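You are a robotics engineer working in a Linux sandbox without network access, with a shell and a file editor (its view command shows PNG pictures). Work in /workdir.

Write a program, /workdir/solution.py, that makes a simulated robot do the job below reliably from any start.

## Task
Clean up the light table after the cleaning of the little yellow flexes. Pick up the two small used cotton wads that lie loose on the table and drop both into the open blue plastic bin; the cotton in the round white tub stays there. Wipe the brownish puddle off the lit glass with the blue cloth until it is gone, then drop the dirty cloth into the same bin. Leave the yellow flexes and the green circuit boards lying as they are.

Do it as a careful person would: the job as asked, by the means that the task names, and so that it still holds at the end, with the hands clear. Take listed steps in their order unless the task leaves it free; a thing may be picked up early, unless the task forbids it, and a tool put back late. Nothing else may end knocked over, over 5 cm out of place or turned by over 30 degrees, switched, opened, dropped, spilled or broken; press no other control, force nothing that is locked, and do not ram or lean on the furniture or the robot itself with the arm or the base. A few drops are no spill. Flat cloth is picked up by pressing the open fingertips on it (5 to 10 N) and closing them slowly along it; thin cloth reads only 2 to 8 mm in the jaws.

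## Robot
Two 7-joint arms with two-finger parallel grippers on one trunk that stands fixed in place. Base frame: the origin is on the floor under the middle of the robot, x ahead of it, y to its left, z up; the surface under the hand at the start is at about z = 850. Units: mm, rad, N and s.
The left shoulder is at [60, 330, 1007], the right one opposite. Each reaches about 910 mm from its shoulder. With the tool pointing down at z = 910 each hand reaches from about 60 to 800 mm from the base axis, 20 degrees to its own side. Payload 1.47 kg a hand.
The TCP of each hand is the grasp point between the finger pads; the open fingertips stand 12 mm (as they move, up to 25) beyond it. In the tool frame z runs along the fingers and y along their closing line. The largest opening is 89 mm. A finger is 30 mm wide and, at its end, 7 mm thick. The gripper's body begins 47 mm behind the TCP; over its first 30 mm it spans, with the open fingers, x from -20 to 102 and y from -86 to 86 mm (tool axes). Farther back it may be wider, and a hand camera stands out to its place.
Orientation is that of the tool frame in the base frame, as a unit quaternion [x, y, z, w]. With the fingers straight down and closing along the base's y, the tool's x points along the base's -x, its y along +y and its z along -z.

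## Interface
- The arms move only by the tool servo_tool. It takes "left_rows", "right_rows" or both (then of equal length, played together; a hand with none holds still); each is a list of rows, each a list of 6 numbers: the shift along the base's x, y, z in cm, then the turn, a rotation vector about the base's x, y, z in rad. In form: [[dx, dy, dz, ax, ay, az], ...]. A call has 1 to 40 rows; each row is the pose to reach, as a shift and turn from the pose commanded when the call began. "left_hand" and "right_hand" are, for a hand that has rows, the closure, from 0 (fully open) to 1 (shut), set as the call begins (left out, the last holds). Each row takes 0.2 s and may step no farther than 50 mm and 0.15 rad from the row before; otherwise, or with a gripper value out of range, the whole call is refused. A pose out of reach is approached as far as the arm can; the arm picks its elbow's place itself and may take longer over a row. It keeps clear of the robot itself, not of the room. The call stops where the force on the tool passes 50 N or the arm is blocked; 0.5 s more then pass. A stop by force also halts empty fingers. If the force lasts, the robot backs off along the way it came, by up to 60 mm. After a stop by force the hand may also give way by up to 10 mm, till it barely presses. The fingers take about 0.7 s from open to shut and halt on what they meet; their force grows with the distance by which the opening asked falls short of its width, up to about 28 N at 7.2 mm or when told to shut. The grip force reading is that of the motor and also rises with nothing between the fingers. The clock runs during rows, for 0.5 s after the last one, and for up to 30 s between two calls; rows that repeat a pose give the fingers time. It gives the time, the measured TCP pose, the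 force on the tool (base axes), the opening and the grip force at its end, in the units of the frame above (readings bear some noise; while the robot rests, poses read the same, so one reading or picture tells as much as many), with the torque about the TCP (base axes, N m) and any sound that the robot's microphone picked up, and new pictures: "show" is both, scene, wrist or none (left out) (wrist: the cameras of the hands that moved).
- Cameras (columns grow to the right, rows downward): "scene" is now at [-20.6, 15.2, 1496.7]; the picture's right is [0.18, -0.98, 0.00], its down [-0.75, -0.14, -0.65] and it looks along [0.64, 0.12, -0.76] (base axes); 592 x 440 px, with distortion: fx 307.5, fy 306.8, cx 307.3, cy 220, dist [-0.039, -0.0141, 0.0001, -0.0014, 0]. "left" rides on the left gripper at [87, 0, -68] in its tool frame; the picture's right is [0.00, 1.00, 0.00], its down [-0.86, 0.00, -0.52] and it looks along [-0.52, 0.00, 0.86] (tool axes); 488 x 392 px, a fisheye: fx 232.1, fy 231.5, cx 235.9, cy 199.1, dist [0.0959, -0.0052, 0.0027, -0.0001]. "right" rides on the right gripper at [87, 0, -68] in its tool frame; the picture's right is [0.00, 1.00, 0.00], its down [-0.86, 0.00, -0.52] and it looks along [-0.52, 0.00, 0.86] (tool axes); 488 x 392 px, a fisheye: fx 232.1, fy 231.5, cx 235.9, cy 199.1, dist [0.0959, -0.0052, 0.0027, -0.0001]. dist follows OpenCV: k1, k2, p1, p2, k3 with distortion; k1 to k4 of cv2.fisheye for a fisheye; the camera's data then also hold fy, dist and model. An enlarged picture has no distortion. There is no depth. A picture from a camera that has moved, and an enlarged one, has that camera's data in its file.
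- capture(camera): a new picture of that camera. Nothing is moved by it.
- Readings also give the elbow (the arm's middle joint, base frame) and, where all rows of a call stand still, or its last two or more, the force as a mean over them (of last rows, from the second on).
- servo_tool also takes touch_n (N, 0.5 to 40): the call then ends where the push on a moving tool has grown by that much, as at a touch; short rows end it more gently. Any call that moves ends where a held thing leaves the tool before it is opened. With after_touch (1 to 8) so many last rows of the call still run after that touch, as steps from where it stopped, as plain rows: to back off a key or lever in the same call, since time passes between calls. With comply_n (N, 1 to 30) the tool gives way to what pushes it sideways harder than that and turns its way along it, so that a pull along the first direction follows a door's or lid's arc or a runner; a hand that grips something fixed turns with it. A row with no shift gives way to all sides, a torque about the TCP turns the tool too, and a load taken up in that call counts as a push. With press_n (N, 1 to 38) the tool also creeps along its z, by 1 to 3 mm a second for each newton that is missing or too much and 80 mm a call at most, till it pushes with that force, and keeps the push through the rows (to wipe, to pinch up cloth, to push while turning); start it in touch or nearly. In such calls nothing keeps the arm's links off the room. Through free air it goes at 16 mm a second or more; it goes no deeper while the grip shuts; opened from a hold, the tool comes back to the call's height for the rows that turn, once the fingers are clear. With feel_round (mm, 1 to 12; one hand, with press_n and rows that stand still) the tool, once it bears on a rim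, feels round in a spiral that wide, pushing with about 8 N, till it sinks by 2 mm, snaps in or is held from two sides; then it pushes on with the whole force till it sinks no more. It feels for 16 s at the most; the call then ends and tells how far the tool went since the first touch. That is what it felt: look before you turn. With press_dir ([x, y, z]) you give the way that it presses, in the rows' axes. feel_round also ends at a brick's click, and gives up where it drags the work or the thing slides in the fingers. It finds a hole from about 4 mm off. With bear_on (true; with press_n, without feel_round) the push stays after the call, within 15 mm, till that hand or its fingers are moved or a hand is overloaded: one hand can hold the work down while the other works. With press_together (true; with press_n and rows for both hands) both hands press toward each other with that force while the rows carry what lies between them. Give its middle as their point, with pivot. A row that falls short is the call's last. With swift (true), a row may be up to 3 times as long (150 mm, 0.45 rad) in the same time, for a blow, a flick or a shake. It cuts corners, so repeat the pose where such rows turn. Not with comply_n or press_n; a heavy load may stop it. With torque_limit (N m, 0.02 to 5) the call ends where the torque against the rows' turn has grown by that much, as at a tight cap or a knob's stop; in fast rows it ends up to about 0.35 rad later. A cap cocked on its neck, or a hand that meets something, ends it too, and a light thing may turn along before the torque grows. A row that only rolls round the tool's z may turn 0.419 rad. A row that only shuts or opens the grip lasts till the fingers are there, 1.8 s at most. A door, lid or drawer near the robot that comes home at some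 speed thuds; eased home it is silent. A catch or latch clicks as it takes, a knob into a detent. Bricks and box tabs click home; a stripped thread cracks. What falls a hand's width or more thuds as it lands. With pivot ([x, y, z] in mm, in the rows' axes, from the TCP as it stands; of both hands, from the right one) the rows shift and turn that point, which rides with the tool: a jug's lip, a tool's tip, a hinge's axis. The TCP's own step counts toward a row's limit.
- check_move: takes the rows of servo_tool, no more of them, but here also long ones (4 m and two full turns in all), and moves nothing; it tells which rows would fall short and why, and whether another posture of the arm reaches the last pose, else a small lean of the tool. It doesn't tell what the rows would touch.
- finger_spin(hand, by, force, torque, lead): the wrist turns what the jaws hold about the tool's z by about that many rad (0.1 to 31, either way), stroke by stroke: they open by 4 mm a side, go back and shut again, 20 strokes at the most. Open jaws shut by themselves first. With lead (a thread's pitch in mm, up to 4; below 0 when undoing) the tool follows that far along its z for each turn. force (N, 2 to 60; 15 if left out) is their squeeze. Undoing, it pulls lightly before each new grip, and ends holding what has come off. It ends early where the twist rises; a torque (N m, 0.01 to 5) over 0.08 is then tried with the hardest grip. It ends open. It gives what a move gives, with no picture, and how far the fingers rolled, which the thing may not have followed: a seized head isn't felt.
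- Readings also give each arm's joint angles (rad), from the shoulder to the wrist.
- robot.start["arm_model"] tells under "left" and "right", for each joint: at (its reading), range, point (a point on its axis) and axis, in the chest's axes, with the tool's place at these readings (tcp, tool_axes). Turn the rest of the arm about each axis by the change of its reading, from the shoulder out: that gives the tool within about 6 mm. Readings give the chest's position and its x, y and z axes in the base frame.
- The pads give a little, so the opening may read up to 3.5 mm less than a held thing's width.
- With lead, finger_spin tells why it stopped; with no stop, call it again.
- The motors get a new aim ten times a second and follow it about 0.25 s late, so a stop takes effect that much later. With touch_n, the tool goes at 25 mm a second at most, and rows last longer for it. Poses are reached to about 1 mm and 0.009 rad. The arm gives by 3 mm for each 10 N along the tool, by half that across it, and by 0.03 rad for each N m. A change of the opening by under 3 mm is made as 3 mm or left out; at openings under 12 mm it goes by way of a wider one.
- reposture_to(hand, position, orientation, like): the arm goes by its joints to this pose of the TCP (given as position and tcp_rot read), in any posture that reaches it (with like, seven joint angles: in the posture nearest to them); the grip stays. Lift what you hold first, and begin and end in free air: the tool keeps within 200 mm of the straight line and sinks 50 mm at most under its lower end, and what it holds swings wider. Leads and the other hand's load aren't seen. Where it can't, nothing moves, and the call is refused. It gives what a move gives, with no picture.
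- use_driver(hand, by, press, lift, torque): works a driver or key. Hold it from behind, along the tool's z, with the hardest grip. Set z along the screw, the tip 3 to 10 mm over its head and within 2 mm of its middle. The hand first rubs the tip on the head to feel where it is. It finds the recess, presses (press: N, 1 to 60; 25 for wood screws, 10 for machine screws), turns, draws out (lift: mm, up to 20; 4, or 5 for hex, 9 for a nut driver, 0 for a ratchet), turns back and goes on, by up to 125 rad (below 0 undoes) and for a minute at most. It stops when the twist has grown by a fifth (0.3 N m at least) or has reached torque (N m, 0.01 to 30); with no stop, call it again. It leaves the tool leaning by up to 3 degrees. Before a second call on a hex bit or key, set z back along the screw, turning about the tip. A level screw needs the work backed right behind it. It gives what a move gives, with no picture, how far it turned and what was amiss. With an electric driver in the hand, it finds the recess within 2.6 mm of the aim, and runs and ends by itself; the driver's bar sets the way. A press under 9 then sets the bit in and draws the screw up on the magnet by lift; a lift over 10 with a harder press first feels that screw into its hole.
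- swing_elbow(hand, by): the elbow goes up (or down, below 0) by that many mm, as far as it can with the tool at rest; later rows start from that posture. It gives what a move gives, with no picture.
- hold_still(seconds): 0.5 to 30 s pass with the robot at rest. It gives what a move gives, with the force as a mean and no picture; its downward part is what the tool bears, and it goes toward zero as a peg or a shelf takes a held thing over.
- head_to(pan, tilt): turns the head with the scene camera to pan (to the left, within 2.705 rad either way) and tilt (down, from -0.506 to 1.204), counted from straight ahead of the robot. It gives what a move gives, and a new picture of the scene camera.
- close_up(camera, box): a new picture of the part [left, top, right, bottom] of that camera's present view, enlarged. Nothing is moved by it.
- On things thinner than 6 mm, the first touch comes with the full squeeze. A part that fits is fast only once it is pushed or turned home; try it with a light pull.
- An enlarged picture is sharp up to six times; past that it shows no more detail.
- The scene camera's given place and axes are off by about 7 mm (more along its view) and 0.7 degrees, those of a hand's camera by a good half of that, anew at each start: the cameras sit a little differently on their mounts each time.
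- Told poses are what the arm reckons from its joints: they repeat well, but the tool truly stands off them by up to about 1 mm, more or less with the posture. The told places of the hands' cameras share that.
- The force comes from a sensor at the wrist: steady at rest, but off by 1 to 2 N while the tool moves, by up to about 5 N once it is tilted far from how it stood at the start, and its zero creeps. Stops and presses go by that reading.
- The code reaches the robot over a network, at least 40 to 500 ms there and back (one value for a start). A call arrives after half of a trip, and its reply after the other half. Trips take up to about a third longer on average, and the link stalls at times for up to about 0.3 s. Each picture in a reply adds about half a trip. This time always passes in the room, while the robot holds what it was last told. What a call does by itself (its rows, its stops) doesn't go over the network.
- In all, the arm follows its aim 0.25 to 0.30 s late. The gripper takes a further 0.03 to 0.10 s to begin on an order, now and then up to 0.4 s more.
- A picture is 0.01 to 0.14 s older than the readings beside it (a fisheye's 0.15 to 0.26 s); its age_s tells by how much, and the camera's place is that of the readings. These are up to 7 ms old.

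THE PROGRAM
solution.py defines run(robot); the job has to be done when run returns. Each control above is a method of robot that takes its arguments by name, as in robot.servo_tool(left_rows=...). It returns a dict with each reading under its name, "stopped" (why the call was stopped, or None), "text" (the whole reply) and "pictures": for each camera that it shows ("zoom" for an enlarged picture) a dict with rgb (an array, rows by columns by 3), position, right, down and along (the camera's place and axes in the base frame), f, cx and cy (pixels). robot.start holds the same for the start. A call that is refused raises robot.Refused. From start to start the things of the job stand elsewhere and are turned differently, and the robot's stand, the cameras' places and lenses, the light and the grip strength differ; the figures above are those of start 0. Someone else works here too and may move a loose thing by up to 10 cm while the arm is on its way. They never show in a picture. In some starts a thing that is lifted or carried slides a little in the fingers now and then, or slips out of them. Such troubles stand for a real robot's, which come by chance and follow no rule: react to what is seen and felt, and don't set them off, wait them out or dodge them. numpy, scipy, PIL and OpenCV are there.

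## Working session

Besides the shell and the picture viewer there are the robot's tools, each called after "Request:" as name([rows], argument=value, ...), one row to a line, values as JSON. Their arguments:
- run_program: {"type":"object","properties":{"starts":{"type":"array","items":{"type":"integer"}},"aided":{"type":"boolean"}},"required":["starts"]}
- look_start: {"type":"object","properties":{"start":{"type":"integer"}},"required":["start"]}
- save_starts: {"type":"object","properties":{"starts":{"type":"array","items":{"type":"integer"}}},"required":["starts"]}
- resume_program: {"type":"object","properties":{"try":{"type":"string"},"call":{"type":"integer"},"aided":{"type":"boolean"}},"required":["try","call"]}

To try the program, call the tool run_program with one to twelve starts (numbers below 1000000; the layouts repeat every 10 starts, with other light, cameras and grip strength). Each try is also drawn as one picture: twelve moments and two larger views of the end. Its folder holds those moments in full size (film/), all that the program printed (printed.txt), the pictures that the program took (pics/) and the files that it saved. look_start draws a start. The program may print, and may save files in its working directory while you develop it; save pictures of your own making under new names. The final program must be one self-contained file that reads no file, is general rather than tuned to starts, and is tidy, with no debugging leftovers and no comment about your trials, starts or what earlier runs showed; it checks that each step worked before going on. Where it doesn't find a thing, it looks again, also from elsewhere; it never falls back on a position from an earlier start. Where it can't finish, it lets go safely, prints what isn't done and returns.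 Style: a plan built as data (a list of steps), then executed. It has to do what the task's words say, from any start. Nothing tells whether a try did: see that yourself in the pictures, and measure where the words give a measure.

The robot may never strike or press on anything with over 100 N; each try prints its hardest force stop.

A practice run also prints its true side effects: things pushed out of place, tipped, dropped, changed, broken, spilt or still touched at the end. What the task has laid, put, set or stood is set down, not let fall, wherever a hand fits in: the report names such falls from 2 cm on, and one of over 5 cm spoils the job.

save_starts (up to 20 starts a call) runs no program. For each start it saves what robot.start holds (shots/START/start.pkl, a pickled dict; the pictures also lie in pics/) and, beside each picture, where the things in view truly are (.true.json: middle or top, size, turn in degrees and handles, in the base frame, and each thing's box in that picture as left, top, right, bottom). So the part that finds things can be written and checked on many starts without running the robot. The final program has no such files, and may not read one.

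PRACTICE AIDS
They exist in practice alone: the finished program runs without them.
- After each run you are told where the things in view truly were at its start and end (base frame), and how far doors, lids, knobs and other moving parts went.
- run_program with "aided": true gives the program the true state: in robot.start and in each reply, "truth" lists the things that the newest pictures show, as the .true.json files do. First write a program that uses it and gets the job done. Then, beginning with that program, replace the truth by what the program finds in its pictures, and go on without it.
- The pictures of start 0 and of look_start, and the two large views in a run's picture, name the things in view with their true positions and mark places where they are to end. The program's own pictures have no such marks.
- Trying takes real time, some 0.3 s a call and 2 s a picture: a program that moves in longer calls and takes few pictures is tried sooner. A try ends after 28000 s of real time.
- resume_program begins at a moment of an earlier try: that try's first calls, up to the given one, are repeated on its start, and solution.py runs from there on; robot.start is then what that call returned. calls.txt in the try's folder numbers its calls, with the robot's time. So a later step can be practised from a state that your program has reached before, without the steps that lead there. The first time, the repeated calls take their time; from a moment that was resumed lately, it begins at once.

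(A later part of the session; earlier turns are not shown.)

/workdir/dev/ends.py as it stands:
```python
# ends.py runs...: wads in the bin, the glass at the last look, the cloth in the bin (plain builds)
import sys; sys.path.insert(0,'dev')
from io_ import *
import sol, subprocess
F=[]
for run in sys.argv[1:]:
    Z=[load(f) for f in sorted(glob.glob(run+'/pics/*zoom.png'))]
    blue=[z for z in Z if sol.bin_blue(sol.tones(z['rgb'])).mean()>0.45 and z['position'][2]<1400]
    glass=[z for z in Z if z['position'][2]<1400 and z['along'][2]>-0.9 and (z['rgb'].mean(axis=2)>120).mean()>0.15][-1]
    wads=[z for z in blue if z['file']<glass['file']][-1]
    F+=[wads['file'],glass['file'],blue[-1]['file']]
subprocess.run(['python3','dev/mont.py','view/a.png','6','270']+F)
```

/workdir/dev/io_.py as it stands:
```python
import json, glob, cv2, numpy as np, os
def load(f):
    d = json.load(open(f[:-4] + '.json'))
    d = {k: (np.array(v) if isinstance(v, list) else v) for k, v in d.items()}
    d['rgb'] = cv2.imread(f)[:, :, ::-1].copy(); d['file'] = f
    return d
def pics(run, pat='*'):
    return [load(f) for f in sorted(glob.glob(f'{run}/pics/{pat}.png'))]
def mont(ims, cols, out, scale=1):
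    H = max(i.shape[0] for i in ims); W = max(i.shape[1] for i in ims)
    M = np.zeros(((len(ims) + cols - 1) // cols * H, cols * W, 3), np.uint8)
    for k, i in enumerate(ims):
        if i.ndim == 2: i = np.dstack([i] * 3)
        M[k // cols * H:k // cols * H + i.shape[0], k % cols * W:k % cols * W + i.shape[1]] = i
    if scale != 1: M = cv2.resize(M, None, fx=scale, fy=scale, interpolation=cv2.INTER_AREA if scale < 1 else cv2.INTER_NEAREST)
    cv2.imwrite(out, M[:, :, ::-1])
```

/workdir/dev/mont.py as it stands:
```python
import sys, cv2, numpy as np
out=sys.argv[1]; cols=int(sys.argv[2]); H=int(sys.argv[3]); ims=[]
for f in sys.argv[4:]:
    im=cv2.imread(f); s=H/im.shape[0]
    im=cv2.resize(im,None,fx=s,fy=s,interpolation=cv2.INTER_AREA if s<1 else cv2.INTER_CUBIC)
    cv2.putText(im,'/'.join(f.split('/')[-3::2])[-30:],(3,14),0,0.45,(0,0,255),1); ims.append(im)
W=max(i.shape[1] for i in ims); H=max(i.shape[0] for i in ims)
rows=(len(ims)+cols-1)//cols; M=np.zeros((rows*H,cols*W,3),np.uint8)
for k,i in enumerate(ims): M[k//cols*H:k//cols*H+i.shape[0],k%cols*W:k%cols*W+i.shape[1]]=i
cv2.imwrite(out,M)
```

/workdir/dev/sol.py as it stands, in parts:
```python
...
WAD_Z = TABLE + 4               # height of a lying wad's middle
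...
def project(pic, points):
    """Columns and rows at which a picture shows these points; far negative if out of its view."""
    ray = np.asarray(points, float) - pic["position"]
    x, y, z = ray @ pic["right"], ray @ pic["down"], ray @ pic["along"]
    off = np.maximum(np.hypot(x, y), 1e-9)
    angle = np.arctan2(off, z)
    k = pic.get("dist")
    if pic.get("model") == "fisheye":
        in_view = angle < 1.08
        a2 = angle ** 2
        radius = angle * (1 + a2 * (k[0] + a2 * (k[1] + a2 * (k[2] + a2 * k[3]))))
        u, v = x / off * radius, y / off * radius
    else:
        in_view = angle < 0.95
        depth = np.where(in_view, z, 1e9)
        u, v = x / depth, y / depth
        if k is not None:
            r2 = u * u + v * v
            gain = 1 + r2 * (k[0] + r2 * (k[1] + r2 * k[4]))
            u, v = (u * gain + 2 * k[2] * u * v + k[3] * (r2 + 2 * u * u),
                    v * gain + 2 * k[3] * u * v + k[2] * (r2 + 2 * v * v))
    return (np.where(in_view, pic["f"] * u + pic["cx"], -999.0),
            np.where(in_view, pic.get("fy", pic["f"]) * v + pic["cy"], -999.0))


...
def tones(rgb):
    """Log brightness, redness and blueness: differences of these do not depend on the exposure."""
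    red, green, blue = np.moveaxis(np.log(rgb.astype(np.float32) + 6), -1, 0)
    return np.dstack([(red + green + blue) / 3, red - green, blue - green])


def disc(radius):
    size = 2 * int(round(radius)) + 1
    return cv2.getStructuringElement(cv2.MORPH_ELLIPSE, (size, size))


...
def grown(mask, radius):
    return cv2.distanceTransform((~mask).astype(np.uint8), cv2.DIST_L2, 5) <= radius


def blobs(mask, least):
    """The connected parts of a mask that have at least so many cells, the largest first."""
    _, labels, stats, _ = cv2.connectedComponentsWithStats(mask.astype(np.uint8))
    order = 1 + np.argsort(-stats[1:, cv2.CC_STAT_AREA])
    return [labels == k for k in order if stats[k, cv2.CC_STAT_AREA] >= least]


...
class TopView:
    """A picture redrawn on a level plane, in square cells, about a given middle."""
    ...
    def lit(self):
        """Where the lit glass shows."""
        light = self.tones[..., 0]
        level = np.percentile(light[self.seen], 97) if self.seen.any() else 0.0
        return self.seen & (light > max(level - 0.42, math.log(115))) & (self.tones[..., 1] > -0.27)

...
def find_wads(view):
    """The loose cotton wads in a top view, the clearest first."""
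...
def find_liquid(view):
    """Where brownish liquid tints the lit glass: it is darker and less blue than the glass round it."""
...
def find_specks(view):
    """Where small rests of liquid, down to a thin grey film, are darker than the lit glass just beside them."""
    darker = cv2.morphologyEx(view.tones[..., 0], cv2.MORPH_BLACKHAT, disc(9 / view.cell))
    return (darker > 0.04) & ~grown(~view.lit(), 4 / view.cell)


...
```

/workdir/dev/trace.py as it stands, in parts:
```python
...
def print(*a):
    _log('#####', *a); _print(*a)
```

Request:
run_program(starts=[193760,846531,307482,972013,451295,628846,780357,215908,539671,164025])

```text
start 193760: the program ran to its end; ended at 321 s after 145 calls; force stops 0; side effects: none; picture: runs/034_start193760/film.png
truly, at the start (base frame, mm): used cotton wad middle [530.0, -161.0, 853.0]; parts bin middle [331.0, 151.0, 912.0], turned 96.0 degrees; cotton wad middle [608.0, 160.0, 854.0]; microfibre cloth middle [343.0, -202.0, 851.0], its own corners [[266.0, -128.0, 851.0], [270.0, -275.0, 851.0], [417.0, -275.0, 851.0], [413.0, -128.0, 851.0]], 100% lying open; driver flex middle [597.0, 203.0, 850.0], turned -28.0 degrees
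truly, at the end (base frame, mm): used cotton wad middle [288.0, 143.0, 857.0]; parts bin middle [331.0, 151.0, 912.0], turned 96.0 degrees; cotton wad middle [357.0, 155.0, 858.0]; microfibre cloth middle [323.0, 152.0, 867.0], its own corners [[248.0, 148.0, 855.0], [263.0, 144.0, 856.0], [402.0, 144.0, 855.0], [354.0, 176.0, 855.0]], 34% lying open; driver flex middle [499.0, 564.0, 850.0], turned -18.0 degrees; middle of the flex middle [512.0, 560.0, 850.0], turned to 0.0 degrees (shut 0.0, open 80.0); curled end of the flex middle [539.0, -375.0, 856.0], turned to 1.3 degrees (shut 0.0, open 80.0); curled end of the flex middle [525.0, 556.0, 852.0], turned to 1.3 degrees (shut 0.0, open 80.0); middle of the flex middle [540.0, -362.0, 854.0], turned to 0.0 degrees (shut 0.0, open 80.0); driver flex middle [541.0, -349.0, 854.0], turned -94.0 degrees; clear flex box middle [555.0, -360.0, 864.0], turned -90.0 degrees; curled end of the flex middle [573.0, -373.0, 856.0], turned to 1.3 degrees (shut 0.0, open 80.0); middle of the flex middle [572.0, -360.0, 854.0], turned to 0.0 degrees (shut 0.0, open 80.0); driver flex middle [571.0, -347.0, 854.0], turned -87.0 degrees
truly, parts that move: middle of the flex turns from 0 (shut) to 80 (open) degrees: 0 at the start, 0 to 0 on the way, 0 at the end; curled end of the flex turns from 0 (shut) to 80 (open) degrees: 1.3 at the start, 1.3 to 1.3 on the way, 1.3 at the end; middle of the flex turns from 0 (shut) to 80 (open) degrees: 0 at the start, 0 to 0 on the way, 0 at the end; curled end of the flex turns from 0 (shut) to 80 (open) degrees: 1.3 at the start, 1.3 to 1.3 on the way, 1.3 at the end; curled end of the flex turns from 0 (shut) to 80 (open) degrees: 1.3 at the start, 1.3 to 1.3 on the way, 1.3 at the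 end; curled end of the flex turns from 0 (shut) to 80 (open) degrees: 1.3 at the start, 1.3 to 1.3 on the way, 1.3 at the end; middle of the flex turns from 0 (shut) to 80 (open) degrees: 0 at the start, 0 to 0 on the way, 0 at the end; middle of the flex turns from 0 (shut) to 80 (open) degrees: 0 at the start, 0 to 0 on the way, 0 at the end
Done: the bin is found.
Done: the first cotton wad is in the bin.
Done: the second cotton wad is in the bin.
Done: the puddle is wiped off the glass.
Done: the cloth is in the bin.
Done: the hands are clear.

start 846531: the program ran to its end; ended at 348 s after 147 calls; force stops 0; side effects: none; picture: runs/034_start846531/film.png
truly, at the start (base frame, mm): used cotton wad middle [530.0, -111.0, 853.0]; parts bin middle [359.0, 244.0, 912.0], turned 22.0 degrees; cotton wad middle [608.0, 210.0, 854.0]; microfibre cloth middle [343.0, -152.0, 851.0], its own corners [[266.0, -78.0, 851.0], [270.0, -225.0, 851.0], [417.0, -225.0, 851.0], [413.0, -78.0, 851.0]], 100% lying open; curled end of the flex middle [539.0, -325.0, 856.0], turned to 1.3 degrees (shut 0.0, open 80.0); clear flex box middle [555.0, -310.0, 864.0], turned -90.0 degrees; curled end of the flex middle [573.0, -323.0, 856.0], turned to 1.3 degrees (shut 0.0, open 80.0); middle of the flex middle [572.0, -310.0, 854.0], turned to 0.0 degrees (shut 0.0, open 80.0); driver flex middle [571.0, -297.0, 854.0], turned -87.0 degrees
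truly, at the end (base frame, mm): parts bin middle [359.0, 244.0, 912.0], turned 22.0 degrees; microfibre cloth middle [366.0, 250.0, 865.0], its own corners [[354.0, 323.0, 856.0], [323.0, 302.0, 855.0], [382.0, 179.0, 855.0], [394.0, 207.0, 856.0]], 38% lying open; driver flex middle [499.0, 614.0, 850.0], turned -18.0 degrees; curled end of the flex middle [539.0, -325.0, 856.0], turned to 1.3 degrees (shut 0.0, open 80.0); middle of the flex middle [512.0, 610.0, 850.0], turned to 0.0 degrees (shut 0.0, open 80.0); curled end of the flex middle [524.0, 606.0, 852.0], turned to 1.3 degrees (shut 0.0, open 80.0); middle of the flex middle [540.0, -312.0, 854.0], turned to 0.0 degrees (shut 0.0, open 80.0); driver flex middle [541.0, -299.0, 854.0], turned -94.0 degrees; clear flex box middle [555.0, -310.0, 864.0], turned -90.0 degrees
truly, parts that move: curled end of the flex turns from 0 (shut) to 80 (open) degrees: 1.3 at the start, 1.3 to 1.3 on the way, 1.3 at the end; curled end of the flex turns from 0 (shut) to 80 (open) degrees: 1.3 at the start, 1.3 to 1.3 on the way, 1.3 at the end; middle of the flex turns from 0 (shut) to 80 (open) degrees: 0 at the start, 0 to 0 on the way, 0 at the end; middle of the flex turns from 0 (shut) to 80 (open) degrees: 0 at the start, 0 to 0 on the way, 0 at the end; curled end of the flex turns from 0 (shut) to 80 (open) degrees: 1.3 at the start, 1.3 to 1.3 on the way, 1.3 at the end; middle of the flex turns from 0 (shut) to 80 (open) degrees: 0 at the start, 0 to 0 on the way, 0 at the end; curled end of the flex turns from 0 (shut) to 80 (open) degrees: 1.3 at the start, 1.3 to 1.3 on the way, 1.3 at the end; curled end of the flex turns from 0 (shut) to 80 (open) degrees: 1.3 at the start, 1.3 to 1.3 on the way, 1.3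 at the end
Done: the bin is found.
Done: the first cotton wad is in the bin.
Done: the second cotton wad is in the bin.
Done: the puddle is wiped off the glass.
Done: the cloth is in the bin.
Done: the hands are clear.

start 307482: the program ran to its end; ended at 273 s after 138 calls; force stops 0; side effects: none; picture: runs/034_start307482/film.png
truly, at the start (base frame, mm): used cotton wad middle [530.0, -111.0, 853.0]; parts bin middle [341.0, 223.0, 912.0], turned 129.0 degrees; cotton wad middle [608.0, 210.0, 854.0]; microfibre cloth middle [343.0, -152.0, 851.0], its own corners [[266.0, -78.0, 851.0], [270.0, -225.0, 851.0], [417.0, -225.0, 851.0], [413.0, -78.0, 851.0]], 100% lying open; curled end of the flex middle [539.0, -325.0, 856.0], turned to 1.3 degrees (shut 0.0, open 80.0); clear flex box middle [555.0, -310.0, 864.0], turned -90.0 degrees; curled end of the flex middle [573.0, -323.0, 856.0], turned to 1.3 degrees (shut 0.0, open 80.0); driver flex middle [571.0, -297.0, 854.0], turned -87.0 degrees
truly, at the end (base frame, mm): used cotton wad middle [268.0, 171.0, 859.0]; parts bin middle [341.0, 223.0, 912.0], turned 129.0 degrees; cotton wad middle [355.0, 229.0, 858.0]; microfibre cloth middle [335.0, 218.0, 866.0], its own corners [[389.0, 215.0, 855.0], [365.0, 282.0, 855.0], [284.0, 229.0, 855.0], [295.0, 182.0, 859.0]], 35% lying open; curled end of the flex middle [539.0, -325.0, 856.0], turned to 1.3 degrees (shut 0.0, open 80.0); curled end of the flex middle [524.0, 606.0, 852.0], turned to 1.3 degrees (shut 0.0, open 80.0); middle of the flex middle [540.0, -312.0, 854.0], turned to 0.0 degrees (shut 0.0, open 80.0); driver flex middle [541.0, -299.0, 854.0], turned -94.0 degrees; clear flex box middle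 [555.0, -310.0, 864.0], turned -90.0 degrees
truly, parts that move: curled end of the flex turns from 0 (shut) to 80 (open) degrees: 1.3 at the start, 1.3 to 1.3 on the way, 1.3 at the end; curled end of the flex turns from 0 (shut) to 80 (open) degrees: 1.3 at the start, 1.3 to 1.3 on the way, 1.3 at the end; middle of the flex turns from 0 (shut) to 80 (open) degrees: 0 at the start, 0 to 0 on the way, 0 at the end; curled end of the flex turns from 0 (shut) to 80 (open) degrees: 1.3 at the start, 1.3 to 1.3 on the way, 1.3 at the end; curled end of the flex turns from 0 (shut) to 80 (open) degrees: 1.3 at the start, 1.3 to 1.3 on the way, 1.3 at the end; curled end of the flex turns from 0 (shut) to 80 (open) degrees: 1.3 at the start, 1.3 to 1.3 on the way, 1.3 at the end; tweezer leg turns from 0 (shut) to 4 (open) degrees: -0 at the start, -0 to -0 on the way, -0 at the end; solvent dish slides from 0 (shut) to 6 (open) mm: -0 at the start, -0 to -0 on the way, -0 at the end
Done: the bin is found.
Done: the first cotton wad is in the bin.
Done: the second cotton wad is in the bin.
Done: the puddle is wiped off the glass.
Done: the cloth is in the bin.
Done: the hands are clear.

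start 972013: the program ran to its end; ended at 339 s after 155 calls; force stops 0; side effects: none; picture: runs/034_start972013/film.png
truly, at the start (base frame, mm): used cotton wad middle [530.0, -111.0, 853.0]; parts bin middle [380.0, 60.0, 912.0], turned 11.0 degrees; cotton wad middle [608.0, 210.0, 854.0]; microfibre cloth middle [343.0, -152.0, 851.0], its own corners [[266.0, -78.0, 851.0], [270.0, -225.0, 851.0], [417.0, -225.0, 851.0], [413.0, -78.0, 851.0]], 100% lying open; driver flex middle [597.0, 253.0, 850.0], turned -28.0 degrees
truly, at the end (base frame, mm): used cotton wad middle [370.0, 91.0, 857.0]; parts bin middle [380.0, 60.0, 912.0], turned 11.0 degrees; cotton wad middle [368.0, 35.0, 858.0]; microfibre cloth middle [383.0, 71.0, 868.0], its own corners [[372.0, 148.0, 855.0], [360.0, 22.0, 863.0], [394.0, 12.0, 855.0], [411.0, 104.0, 857.0]], 30% lying open; driver flex middle [499.0, 614.0, 850.0], turned -18.0 degrees; curled end of the flex middle [539.0, -325.0, 856.0], turned to 1.3 degrees (shut 0.0, open 80.0); middle of the flex middle [512.0, 610.0, 850.0], turned to 0.0 degrees (shut 0.0, open 80.0); curled end of the flex middle [525.0, 606.0, 852.0], turned to 1.3 degrees (shut 0.0, open 80.0); middle of the flex middle [540.0, -312.0, 854.0], turned to 0.0 degrees (shut 0.0, open 80.0); driver flex middle [541.0, -299.0, 854.0], turned -94.0 degrees; clear flex box middle [555.0, -310.0, 864.0], turned -90.0 degrees
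truly, parts that move: middle of the flex turns from 0 (shut) to 80 (open) degrees: 0 at the start, 0 to 0 on the way, 0 at the end; curled end of the flex turns from 0 (shut) to 80 (open) degrees: 1.3 at the start, 1.3 to 1.3 on the way, 1.3 at the end; curled end of the flex turns from 0 (shut) to 80 (open) degrees: 1.3 at the start, 1.3 to 1.3 on the way, 1.3 at the end; curled end of the flex turns from 0 (shut) to 80 (open) degrees: 1.3 at the start, 1.3 to 1.3 on the way, 1.3 at the end; middle of the flex turns from 0 (shut) to 80 (open) degrees: 0 at the start, 0 to 0 on the way, 0 at the end; middle of the flex turns from 0 (shut) to 80 (open) degrees: 0 at the start, 0 to 0 on the way, 0 at the end; middle of the flex turns from 0 (shut) to 80 (open) degrees: 0 at the start, 0 to 0 on the way, 0 at the end; curled end of the flex turns from 0 (shut) to 80 (open) degrees: 1.3 at the start, 1.3 to 1.3 on the way, 1.3 at the end
Done: the bin is found.
Setback: what was to be picked up does not show between the fingers.
Done: the first cotton wad is in the bin.
Done: the second cotton wad is in the bin.
Done: the puddle is wiped off the glass.
Done: the cloth is in the bin.
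Done: the hands are clear.

start 451295: the program ran to its end; ended at 312 s after 150 calls; force stops 0; side effects: none; picture: runs/034_start451295/film.png
truly, at the start (base frame, mm): used cotton wad middle [530.0, -61.0, 853.0]; parts bin middle [572.0, 355.0, 912.0], turned -141.0 degrees; microfibre cloth middle [343.0, -102.0, 851.0], its own corners [[266.0, -28.0, 851.0], [270.0, -175.0, 851.0], [417.0, -175.0, 851.0], [413.0, -28.0, 851.0]], 100% lying open
truly, at the end (base frame, mm): parts bin middle [572.0, 355.0, 912.0], turned -141.0 degrees; cotton wad middle [594.0, 353.0, 861.0]; microfibre cloth middle [579.0, 350.0, 867.0], its own corners [[581.0, 414.0, 855.0], [514.0, 385.0, 855.0], [588.0, 297.0, 855.0], [613.0, 322.0, 858.0]], 36% lying open
truly, parts that move: curled end of the flex turns from 0 (shut) to 80 (open) degrees: 1.3 at the start, 1.3 to 1.3 on the way, 1.3 at the end; middle of the flex turns from 0 (shut) to 80 (open) degrees: 0 at the start, 0 to 0 on the way, 0 at the end; tweezer leg turns from 0 (shut) to 4 (open) degrees: -0 at the start, -0 to -0 on the way, -0 at the end; middle of the flex turns from 0 (shut) to 80 (open) degrees: 0 at the start, 0 to 0 on the way, 0 at the end; middle of the flex turns from 0 (shut) to 80 (open) degrees: 0 at the start, 0 to 0 on the way, 0 at the end; curled end of the flex turns from 0 (shut) to 80 (open) degrees: 1.3 at the start, 1.3 to 1.3 on the way, 1.3 at the end; curled end of the flex turns from 0 (shut) to 80 (open) degrees: 1.3 at the start, 1.3 to 1.3 on the way, 1.3 at the end; solvent dish slides from 0 (shut) to 6 (open) mm: -0 at the start, -0 to -0 on the way, -0 at the end
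Done: the bin is found.
Done: the first cotton wad is in the bin.
Done: the second cotton wad is in the bin.
Done: the puddle is wiped off the glass.
Done: the cloth is in the bin.
Done: the hands are clear.

start 628846: the program ran to its end; ended at 382 s after 183 calls; force stops 0; side effects: none; picture: runs/034_start628846/film.png
truly, at the start (base frame, mm): used cotton wad middle [530.0, -111.0, 853.0]; parts bin middle [334.0, 76.0, 912.0], turned 81.0 degrees; cotton wad middle [608.0, 210.0, 854.0]; microfibre cloth middle [343.0, -152.0, 851.0], its own corners [[266.0, -78.0, 851.0], [270.0, -225.0, 851.0], [417.0, -225.0, 851.0], [413.0, -78.0, 851.0]], 100% lying open; driver flex middle [541.0, -299.0, 854.0], turned -94.0 degrees; clear flex box middle [555.0, -310.0, 864.0], turned -90.0 degrees; curled end of the flex middle [539.0, -325.0, 856.0], turned to 1.3 degrees (shut 0.0, open 80.0); driver flex middle [571.0, -297.0, 854.0], turned -87.0 degrees; middle of the flex middle [572.0, -310.0, 854.0], turned to 0.0 degrees (shut 0.0, open 80.0); curled end of the flex middle [573.0, -323.0, 856.0], turned to 1.3 degrees (shut 0.0, open 80.0)
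truly, at the end (base frame, mm): used cotton wad middle [298.0, 65.0, 859.0]; parts bin middle [334.0, 76.0, 912.0], turned 81.0 degrees; microfibre cloth middle [328.0, 85.0, 864.0], its own corners [[259.0, 116.0, 855.0], [264.0, 84.0, 855.0], [387.0, 56.0, 857.0], [371.0, 93.0, 859.0]], 40% lying open; driver flex middle [499.0, 614.0, 850.0], turned -18.0 degrees; curled end of the flex middle [539.0, -325.0, 856.0], turned to 1.3 degrees (shut 0.0, open 80.0); middle of the flex middle [512.0, 610.0, 850.0], turned to 0.0 degrees (shut 0.0, open 80.0); curled end of the flex middle [525.0, 606.0, 852.0], turned to 1.3 degrees (shut 0.0, open 80.0); middle of the flex middle [540.0, -312.0, 854.0], turned to 0.0 degrees (shut 0.0, open 80.0); driver flex middle [541.0, -299.0, 854.0], turned -94.0 degrees; clear flex box middle [555.0, -310.0, 864.0], turned -90.0 degrees
truly, parts that move: curled end of the flex turns from 0 (shut) to 80 (open) degrees: 1.3 at the start, 1.3 to 1.3 on the way, 1.3 at the end; middle of the flex turns from 0 (shut) to 80 (open) degrees: 0 at the start, 0 to 0 on the way, 0 at the end; curled end of the flex turns from 0 (shut) to 80 (open) degrees: 1.3 at the start, 1.3 to 1.3 on the way, 1.3 at the end; middle of the flex turns from 0 (shut) to 80 (open) degrees: 0 at the start, 0 to 0 on the way, 0 at the end; curled end of the flex turns from 0 (shut) to 80 (open) degrees: 1.3 at the start, 1.3 to 1.3 on the way, 1.3 at the end; middle of the flex turns from 0 (shut) to 80 (open) degrees: 0 at the start, 0 to 0 on the way, 0 at the end; curled end of the flex turns from 0 (shut) to 80 (open) degrees: 1.3 at the start, 1.3 to 1.3 on the way, 1.3 at the end; tweezer leg turns from 0 (shut) to 4 (open) degrees: -0 at the start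, -0 to -0 on the way, -0 at the end
Done: the bin is found.
Done: the first cotton wad is in the bin.
Done: the second cotton wad is in the bin.
Setback: some of the puddle is left.
Done: the puddle is wiped off the glass.
Done: the cloth is in the bin.
Done: the hands are clear.

start 780357: the program ran to its end; ended at 303 s after 140 calls; force stops 0; side effects: none; picture: runs/034_start780357/film.png
truly, at the start (base frame, mm): used cotton wad middle [530.0, -161.0, 853.0]; parts bin middle [310.0, 216.0, 912.0], turned 23.0 degrees; cotton wad middle [608.0, 160.0, 854.0]; microfibre cloth middle [343.0, -202.0, 851.0], its own corners [[266.0, -128.0, 851.0], [270.0, -275.0, 851.0], [417.0, -275.0, 851.0], [413.0, -128.0, 851.0]], 100% lying open; curled end of the flex middle [539.0, -375.0, 856.0], turned to 1.3 degrees (shut 0.0, open 80.0); driver flex middle [541.0, -349.0, 854.0], turned -94.0 degrees; middle of the flex middle [540.0, -362.0, 854.0], turned to 0.0 degrees (shut 0.0, open 80.0); clear flex box middle [555.0, -360.0, 864.0], turned -90.0 degrees; driver flex middle [571.0, -347.0, 854.0], turned -87.0 degrees; middle of the flex middle [572.0, -360.0, 854.0], turned to 0.0 degrees (shut 0.0, open 80.0); curled end of the flex middle [573.0, -373.0, 856.0], turned to 1.3 degrees (shut 0.0, open 80.0); driver flex middle [597.0, 204.0, 850.0], turned -28.0 degrees; middle of the flex middle [608.0, 197.0, 850.0], turned to 0.0 degrees (shut 0.0, open 80.0); curled end of the flex middle [620.0, 191.0, 852.0], turned to 1.3 degrees (shut 0.0, open 80.0)
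truly, at the end (base frame, mm): used cotton wad middle [298.0, 259.0, 857.0]; parts bin middle [310.0, 216.0, 912.0], turned 23.0 degrees; cotton wad middle [341.0, 215.0, 860.0]; microfibre cloth middle [305.0, 223.0, 866.0], its own corners [[321.0, 141.0, 855.0], [328.0, 209.0, 862.0], [327.0, 279.0, 857.0], [287.0, 269.0, 859.0]], 39% lying open; driver flex middle [499.0, 564.0, 850.0], turned -18.0 degrees; middle of the flex middle [512.0, 560.0, 850.0], turned to 0.0 degrees (shut 0.0, open 80.0); curled end of the flex middle [539.0, -375.0, 856.0], turned to 1.3 degrees (shut 0.0, open 80.0); curled end of the flex middle [524.0, 556.0, 852.0], turned to 1.3 degrees (shut 0.0, open 80.0); middle of the flex middle [540.0, -362.0, 854.0], turned to 0.0 degrees (shut 0.0, open 80.0); driver flex middle [541.0, -349.0, 854.0], turned -94.0 degrees; clear flex box middle [555.0, -360.0, 864.0], turned -90.0 degrees; curled end of the flex middle [573.0, -373.0, 856.0], turned to 1.3 degrees (shut 0.0, open 80.0); middle of the flex middle [572.0, -360.0, 854.0], turned to 0.0 degrees (shut 0.0, open 80.0); driver flex middle [571.0, -347.0, 854.0], turned -87.0 degrees
truly, parts that move: curled end of the flex turns from 0 (shut) to 80 (open) degrees: 1.3 at the start, 1.3 to 1.3 on the way, 1.3 at the end; middle of the flex turns from 0 (shut) to 80 (open) degrees: 0 at the start, 0 to 0 on the way, 0 at the end; middle of the flex turns from 0 (shut) to 80 (open) degrees: 0 at the start, 0 to 0 on the way, 0 at the end; curled end of the flex turns from 0 (shut) to 80 (open) degrees: 1.3 at the start, 1.3 to 1.3 on the way, 1.3 at the end; middle of the flex turns from 0 (shut) to 80 (open) degrees: 0 at the start, 0 to 0 on the way, 0 at the end; curled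 end of the flex turns from 0 (shut) to 80 (open) degrees: 1.3 at the start, 1.3 to 1.3 on the way, 1.3 at the end; middle of the flex turns from 0 (shut) to 80 (open) degrees: 0 at the start, 0 to 0 on the way, 0 at the end; curled end of the flex turns from 0 (shut) to 80 (open) degrees: 1.3 at the start, 1.3 to 1.3 on the way, 1.3 at the end
Done: the bin is found.
Done: the first cotton wad is in the bin.
Done: the second cotton wad is in the bin.
Done: the puddle is wiped off the glass.
Done: the cloth is in the bin.
Done: the hands are clear.

start 215908: the program ran to its end; ended at 272 s after 140 calls; force stops 0; side effects: none; picture: runs/034_start215908/film.png
truly, at the start (base frame, mm): used cotton wad middle [530.0, -211.0, 853.0]; parts bin middle [262.0, 62.0, 912.0], turned 8.0 degrees; cotton wad middle [608.0, 110.0, 854.0]; microfibre cloth middle [343.0, -252.0, 851.0], its own corners [[266.0, -178.0, 851.0], [270.0, -325.0, 851.0], [417.0, -325.0, 851.0], [413.0, -178.0, 851.0]], 100% lying open
truly, at the end (base frame, mm): used cotton wad middle [287.0, 133.0, 859.0]; parts bin middle [262.0, 62.0, 912.0], turned 8.0 degrees; cotton wad middle [263.0, 32.0, 858.0]; microfibre cloth middle [257.0, 73.0, 866.0], its own corners [[251.0, -9.0, 855.0], [272.0, 32.0, 867.0], [293.0, 141.0, 865.0], [235.0, 132.0, 857.0]], 37% lying open; driver flex middle [499.0, 514.0, 850.0], turned -18.0 degrees; middle of the flex middle [512.0, 510.0, 850.0], turned to 0.0 degrees (shut 0.0, open 80.0); curled end of the flex middle [525.0, 506.0, 852.0], turned to 1.3 degrees (shut 0.0, open 80.0); curled end of the flex middle [539.0, -425.0, 856.0], turned to 1.3 degrees (shut 0.0, open 80.0); middle of the flex middle [540.0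, -412.0, 854.0], turned to 0.0 degrees (shut 0.0, open 80.0); driver flex middle [541.0, -399.0, 854.0], turned -94.0 degrees; clear flex box middle [555.0, -410.0, 864.0], turned -90.0 degrees; curled end of the flex middle [573.0, -423.0, 856.0], turned to 1.3 degrees (shut 0.0, open 80.0); middle of the flex middle [572.0, -410.0, 854.0], turned to 0.0 degrees (shut 0.0, open 80.0); driver flex middle [571.0, -397.0, 854.0], turned -87.0 degrees; notched circuit board middle [564.0, 522.0, 851.0], turned -79.0 degrees
truly, parts that move: middle of the flex turns from 0 (shut) to 80 (open) degrees: 0 at the start, 0 to 0 on the way, 0 at the end; curled end of the flex turns from 0 (shut) to 80 (open) degrees: 1.3 at the start, 1.3 to 1.3 on the way, 1.3 at the end; middle of the flex turns from 0 (shut) to 80 (open) degrees: 0 at the start, 0 to 0 on the way, 0 at the end; curled end of the flex turns from 0 (shut) to 80 (open) degrees: 1.3 at the start, 1.3 to 1.3 on the way, 1.3 at the end; curled end of the flex turns from 0 (shut) to 80 (open) degrees: 1.3 at the start, 1.3 to 1.3 on the way, 1.3 at the end; curled end of the flex turns from 0 (shut) to 80 (open) degrees: 1.3 at the start, 1.3 to 1.3 on the way, 1.3 at the end; middle of the flex turns from 0 (shut) to 80 (open) degrees: 0 at the start, 0 to 0 on the way, 0 at the end; solvent dish slides from 0 (shut) to 6 (open) mm: -0 at the start, -0 to -0 on the way, -0 at the end
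Done: the bin is found.
Done: the first cotton wad is in the bin.
Done: the second cotton wad is in the bin.
Done: the puddle is wiped off the glass.
Done: the cloth is in the bin.
Done: the hands are clear.

start 539671: the program ran to its end; ended at 285 s after 147 calls; force stops 0; side effects: none; picture: runs/034_start539671/film.png
truly, at the start (base frame, mm): used cotton wad middle [530.0, -111.0, 853.0]; parts bin middle [362.0, 245.0, 912.0], turned 22.0 degrees; cotton wad middle [608.0, 210.0, 854.0]; microfibre cloth middle [343.0, -152.0, 851.0], its own corners [[266.0, -78.0, 851.0], [270.0, -225.0, 851.0], [417.0, -225.0, 851.0], [413.0, -78.0, 851.0]], 100% lying open; curled end of the flex middle [539.0, -325.0, 856.0], turned to 1.3 degrees (shut 0.0, open 80.0); middle of the flex middle [540.0, -312.0, 854.0], turned to 0.0 degrees (shut 0.0, open 80.0); driver flex middle [541.0, -299.0, 854.0], turned -94.0 degrees; clear flex box middle [555.0, -310.0, 864.0], turned -90.0 degrees; curled end of the flex middle [573.0, -323.0, 856.0], turned to 1.3 degrees (shut 0.0, open 80.0); middle of the flex middle [572.0, -310.0, 854.0], turned to 0.0 degrees (shut 0.0, open 80.0); driver flex middle [571.0, -297.0, 854.0], turned -87.0 degrees
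truly, at the end (base frame, mm): parts bin middle [362.0, 245.0, 912.0], turned 22.0 degrees; microfibre cloth middle [365.0, 250.0, 865.0], its own corners [[349.0, 324.0, 855.0], [309.0, 279.0, 855.0], [381.0, 182.0, 864.0], [395.0, 208.0, 856.0]], 36% lying open; driver flex middle [499.0, 614.0, 850.0], turned -18.0 degrees; curled end of the flex middle [539.0, -325.0, 856.0], turned to 1.3 degrees (shut 0.0, open 80.0); middle of the flex middle [512.0, 610.0, 850.0], turned to 0.0 degrees (shut 0.0, open 80.0); curled end of the flex middle [524.0, 606.0, 852.0], turned to 1.3 degrees (shut 0.0, open 80.0); middle of the flex middle [540.0, -312.0, 854.0], turned to 0.0 degrees (shut 0.0, open 80.0); driver flex middle [541.0, -299.0, 854.0], turned -94.0 degrees; clear flex box middle [555.0, -310.0, 864.0], turned -90.0 degrees
truly, parts that move: curled end of the flex turns from 0 (shut) to 80 (open) degrees: 1.3 at the start, 1.3 to 1.3 on the way, 1.3 at the end; middle of the flex turns from 0 (shut) to 80 (open) degrees: 0 at the start, 0 to 0 on the way, 0 at the end; curled end of the flex turns from 0 (shut) to 80 (open) degrees: 1.3 at the start, 1.3 to 1.3 on the way, 1.3 at the end; middle of the flex turns from 0 (shut) to 80 (open) degrees: 0 at the start, 0 to 0 on the way, 0 at the end; middle of the flex turns from 0 (shut) to 80 (open) degrees: 0 at the start, 0 to 0 on the way, 0 at the end; curled end of the flex turns from 0 (shut) to 80 (open) degrees: 1.3 at the start, 1.3 to 1.3 on the way, 1.3 at the end; middle of the flex turns from 0 (shut) to 80 (open) degrees: 0 at the start, 0 to 0 on the way, 0 at the end; curled end of the flex turns from 0 (shut) to 80 (open) degrees: 1.3 at the start, 1.3 to 1.3 on the way, 1.3 at the end
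Done: the bin is found.
Done: the first cotton wad is in the bin.
Done: the second cotton wad is in the bin.
Done: the puddle is wiped off the glass.
Done: the cloth is in the bin.
Done: the hands are clear.

start 164025: the program ran to its end; ended at 315 s after 145 calls; force stops 0; side effects: none; picture: runs/034_start164025/film.png
truly, at the start (base frame, mm): used cotton wad middle [530.0, -61.0, 853.0]; parts bin middle [572.0, 355.0, 912.0], turned -141.0 degrees; cotton wad middle [666.0, 250.0, 854.0]; microfibre cloth middle [343.0, -102.0, 851.0], its own corners [[266.0, -28.0, 851.0], [270.0, -175.0, 851.0], [417.0, -175.0, 851.0], [413.0, -28.0, 851.0]], 100% lying open; driver flex middle [541.0, -249.0, 854.0], turned -94.0 degrees; middle of the flex middle [540.0, -262.0, 854.0], turned to 0.0 degrees (shut 0.0, open 80.0); clear flex box middle [555.0, -260.0, 864.0], turned -90.0 degrees; curled end of the flex middle [539.0, -275.0, 856.0], turned to 1.3 degrees (shut 0.0, open 80.0); driver flex middle [571.0, -247.0, 854.0], turned -87.0 degrees
truly, at the end (base frame, mm): parts bin middle [572.0, 355.0, 912.0], turned -141.0 degrees; cotton wad middle [564.0, 393.0, 868.0]; microfibre cloth middle [576.0, 348.0, 868.0], its own corners [[536.0, 413.0, 855.0], [542.0, 369.0, 855.0], [607.0, 282.0, 855.0], [628.0, 341.0, 855.0]], 33% lying open
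truly, parts that move: middle of the flex turns from 0 (shut) to 80 (open) degrees: 0 at the start, 0 to 0 on the way, 0 at the end; curled end of the flex turns from 0 (shut) to 80 (open) degrees: 1.3 at the start, 1.3 to 1.4 on the way, 1.3 at the end; tweezer leg turns from 0 (shut) to 4 (open) degrees: -0 at the start, -0 to -0 on the way, -0 at the end; middle of the flex turns from 0 (shut) to 80 (open) degrees: 0 at the start, 0 to 0 on the way, 0 at the end; middle of the flex turns from 0 (shut) to 80 (open) degrees: 0 at the start, 0 to 0 on the way, 0 at the end; curled end of the flex turns from 0 (shut) to 80 (open) degrees: 1.3 at the start, 1.3 to 1.3 on the way, 1.3 at the end; curled end of the flex turns from 0 (shut) to 80 (open) degrees: 1.3 at the start, 1.3 to 1.3 on the way, 1.3 at the end; solvent dish slides from 0 (shut) to 6 (open) mm: -0 at the start, -0 to -0 on the way, -0 at the end
Done: the bin is found.
Done: the first cotton wad is in the bin.
Done: the second cotton wad is in the bin.
Done: the puddle is wiped off the glass.
Done: the cloth is in the bin.
Done: the hands are clear.
```

```bash
cd /workdir && python3 dev/ends.py runs/034_start{193760,846531,307482,972013,451295,628846,780357,215908,539671,164025}; ls runs/034_start972013/pics/*.png | head -24; head -40 runs/034_start972013/calls.txt
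```

```text
runs/034_start972013/pics/000_left.png
runs/034_start972013/pics/000_right.png
runs/034_start972013/pics/000_scene.png
runs/034_start972013/pics/009_scene.png
runs/034_start972013/pics/013_left.png
runs/034_start972013/pics/015_scene.png
runs/034_start972013/pics/016_zoom.png
runs/034_start972013/pics/018_zoom.png
runs/034_start972013/pics/022_zoom.png
runs/034_start972013/pics/026_right.png
runs/034_start972013/pics/031_zoom.png
runs/034_start972013/pics/035_scene.png
runs/034_start972013/pics/037_zoom.png
runs/034_start972013/pics/041_zoom.png
runs/034_start972013/pics/045_right.png
runs/034_start972013/pics/058_right.png
runs/034_start972013/pics/062_right.png
runs/034_start972013/pics/074_right.png
runs/034_start972013/pics/075_zoom.png
runs/034_start972013/pics/080_zoom.png
runs/034_start972013/pics/083_zoom.png
runs/034_start972013/pics/087_zoom.png
runs/034_start972013/pics/094_left.png
runs/034_start972013/pics/097_left.png
1 4.1 s servo_tool
2 5.5 s swing_elbow
3 6.9 s servo_tool
4 11.1 s servo_tool
5 12.3 s swing_elbow
6 13.7 s servo_tool
7 15.0 s head_to
8 19.0 s servo_tool
9 20.1 s swing_elbow
10 20.4 s capture
11 23.7 s servo_tool
12 24.9 s head_to
13 25.6 s close_up
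14 29.2 s servo_tool
15 29.5 s close_up
16 33.3 s servo_tool
17 34.4 s swing_elbow
18 34.6 s close_up
19 37.5 s servo_tool
20 38.6 s swing_elbow
21 38.8 s capture
22 41.8 s servo_tool
23 42.9 s swing_elbow
24 49.1 s servo_tool
25 49.4 s close_up
26 52.1 s servo_tool
27 55.6 s servo_tool
28 56.9 s head_to
29 60.4 s servo_tool
30 60.6 s close_up
31 64.5 s servo_tool
32 65.6 s swing_elbow
33 65.8 s close_up
34 68.7 s servo_tool
35 69.8 s swing_elbow
36 70.0 s capture
37 73.2 s servo_tool
38 74.3 s swing_elbow
39 80.5 s servo_tool
40 84.1 s servo_tool
```

View /workdir/view/a.png

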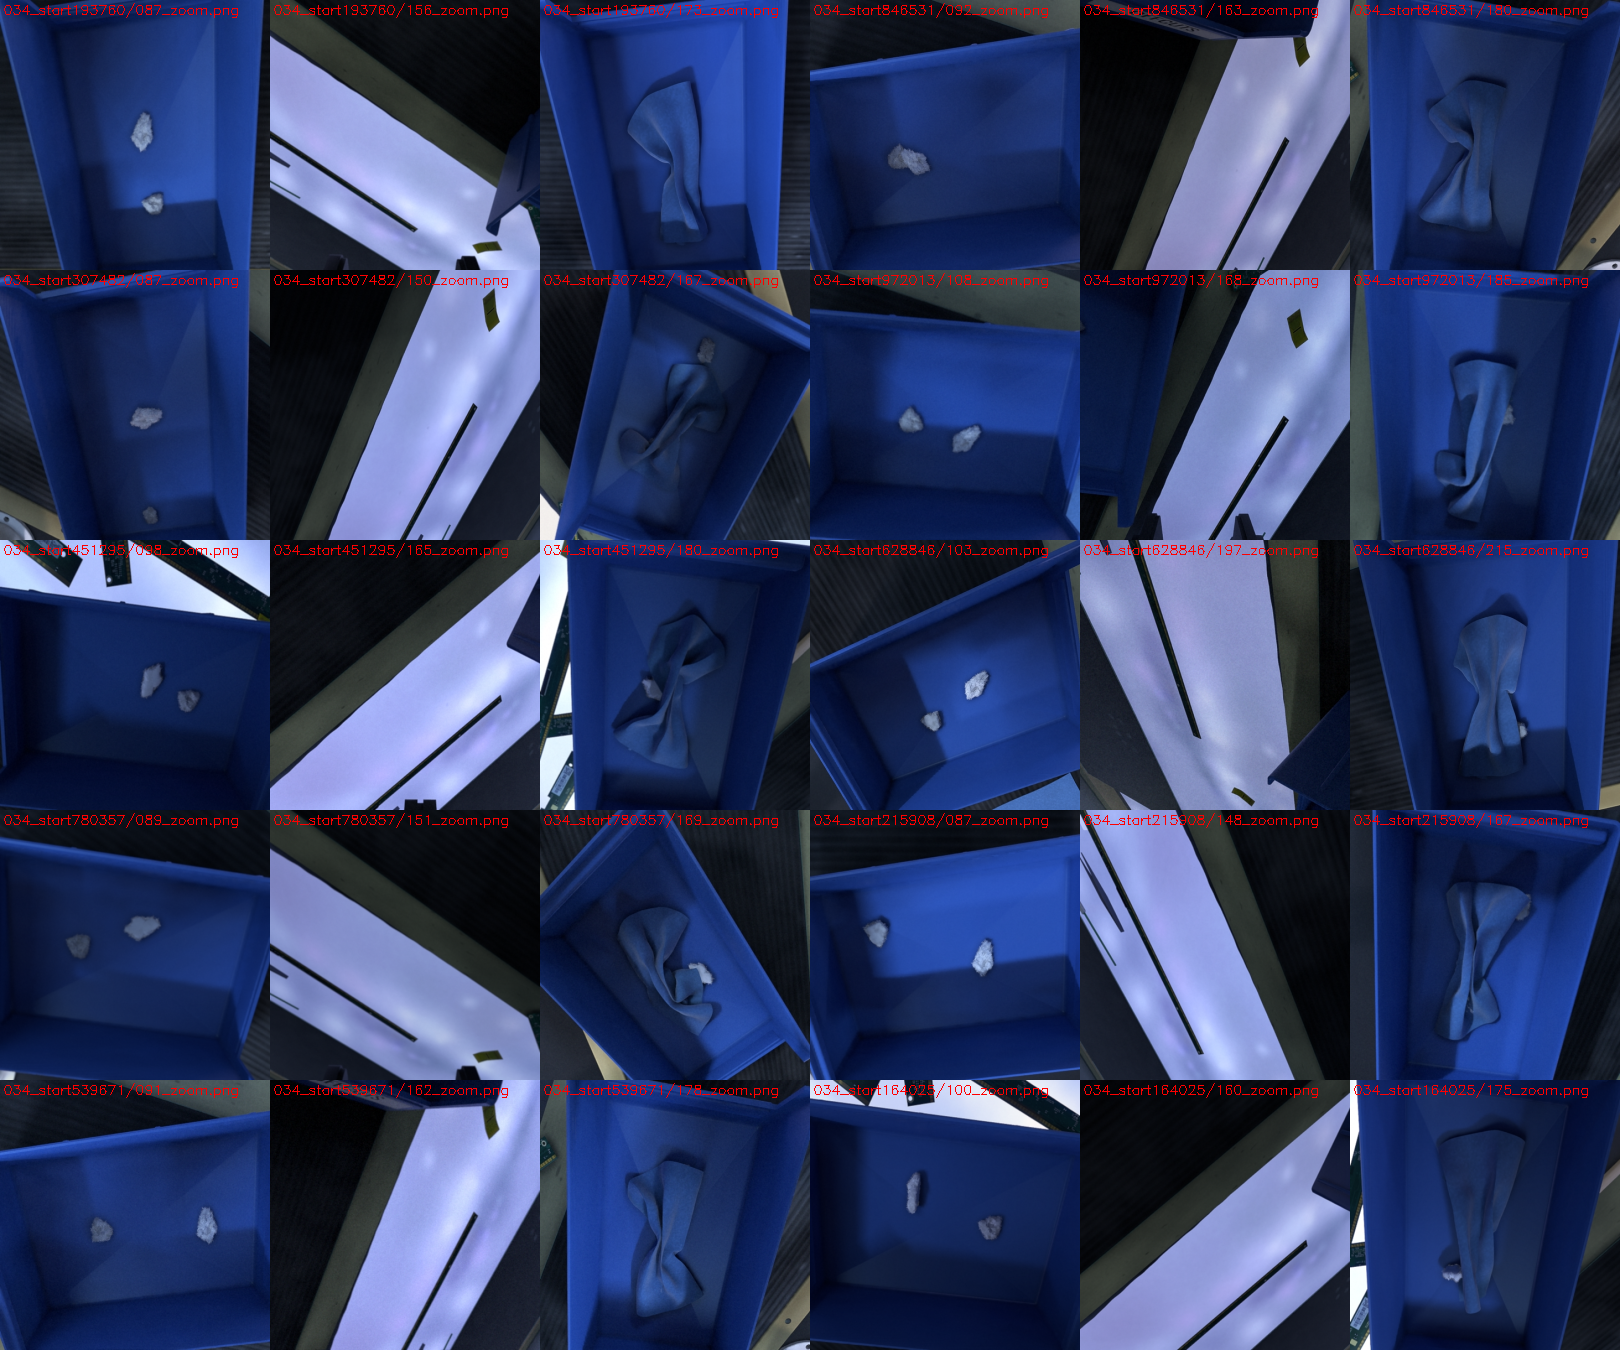

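```bash
cd /workdir && cat > dev/t41.py <<'EOF'
import sys; sys.path.insert(0,'dev')
from io_ import *
from sol import *
import re
ims=[]
for f in ['runs/034_start846531/pics/092_zoom.png']+['runs/034_start972013/pics/%03d_zoom.png'%k for k in (18,22,31,41)]:
    im=cv2.resize(load(f)['rgb'],(300,300)); im=(255*(im/255.)**0.65).astype(np.uint8); cv2.putText(im,f[9:-4].replace('/pics',''),(2,12),0,0.45,(255,0,0)); ims.append(im)
    if '972013' in f:
        v=TopView(load(f),(530,-111),50,0.5,WAD_Z); print(f,[(w.middle.round(1),round(w.contrast,2),round(w.width),round(w.length),round(w.fill,2)) for w in find_wads(v)])
for run in sorted(glob.glob('runs/034_*')):
    Z=[load(f) for f in sorted(glob.glob(run+'/pics/*zoom.png'))]
    G=[z for z in Z if z['position'][2]<1400 and z['along'][2]>-0.9 and (z['rgb'].mean(axis=2)>120).mean()>0.15]
    for z in G:
        v=TopView(z,(560,50),300,1.5); B=blobs(find_liquid(v),2000/2.25)
        if B: mid=v.xy[B[0]].mean(0); area=B[0].sum()*2.25
    v=TopView(G[-1],mid,100,1.5)
    d=cv2.morphologyEx(v.tones[...,0],cv2.MORPH_BLACKHAT,disc(6)); ok=~grown(~v.lit(),3)
    near=np.linalg.norm(v.xy-mid,axis=-1)<95
    print(run,'puddle',mid.round(),int(area),'mm2; left: liquid',int((find_liquid(v)&near).sum()*2.25),'specks',int((find_specks(v)&near).sum()*2.25))
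    im=cv2.cvtColor(cv2.resize((np.clip(255-d*2500,0,255)*ok).astype(np.uint8),(300,300)),cv2.COLOR_GRAY2RGB); cv2.putText(im,run[9:],(2,12),0,0.45,(255,0,0)); ims.append(im)
mont(ims,5,'view/a.png')
EOF
python3 dev/t41.py
```

```text
runs/034_start972013/pics/018_zoom.png [(array([ 530.4, -115.5]), 1.56, 20, 22, np.float64(0.75))]
runs/034_start972013/pics/022_zoom.png [(array([ 527.4, -110.3]), 1.62, 19, 21, np.float64(0.73))]
runs/034_start972013/pics/031_zoom.png []
runs/034_start972013/pics/041_zoom.png [(array([ 527.3, -110.1]), 1.55, 20, 21, np.float64(0.72))]
runs/034_start164025 puddle [550.  99.] 5589 mm2; left: liquid 0 specks 0
runs/034_start193760 puddle [547.  -6.] 5222 mm2; left: liquid 0 specks 0
runs/034_start215908 puddle [556. -52.] 5226 mm2; left: liquid 0 specks 0
runs/034_start307482 puddle [551.  50.] 5370 mm2; left: liquid 0 specks 0
runs/034_start451295 puddle [553. 107.] 5082 mm2; left: liquid 0 specks 0
runs/034_start539671 puddle [551.  50.] 5400 mm2; left: liquid 0 specks 0
runs/034_start628846 puddle [545.  45.] 5301 mm2; left: liquid 0 specks 0
runs/034_start780357 puddle [553.  -9.] 5341 mm2; left: liquid 0 specks 0
runs/034_start846531 puddle [555.  48.] 5483 mm2; left: liquid 0 specks 0
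runs/034_start972013 puddle [558.  46.] 5584 mm2; left: liquid 0 specks 0
```

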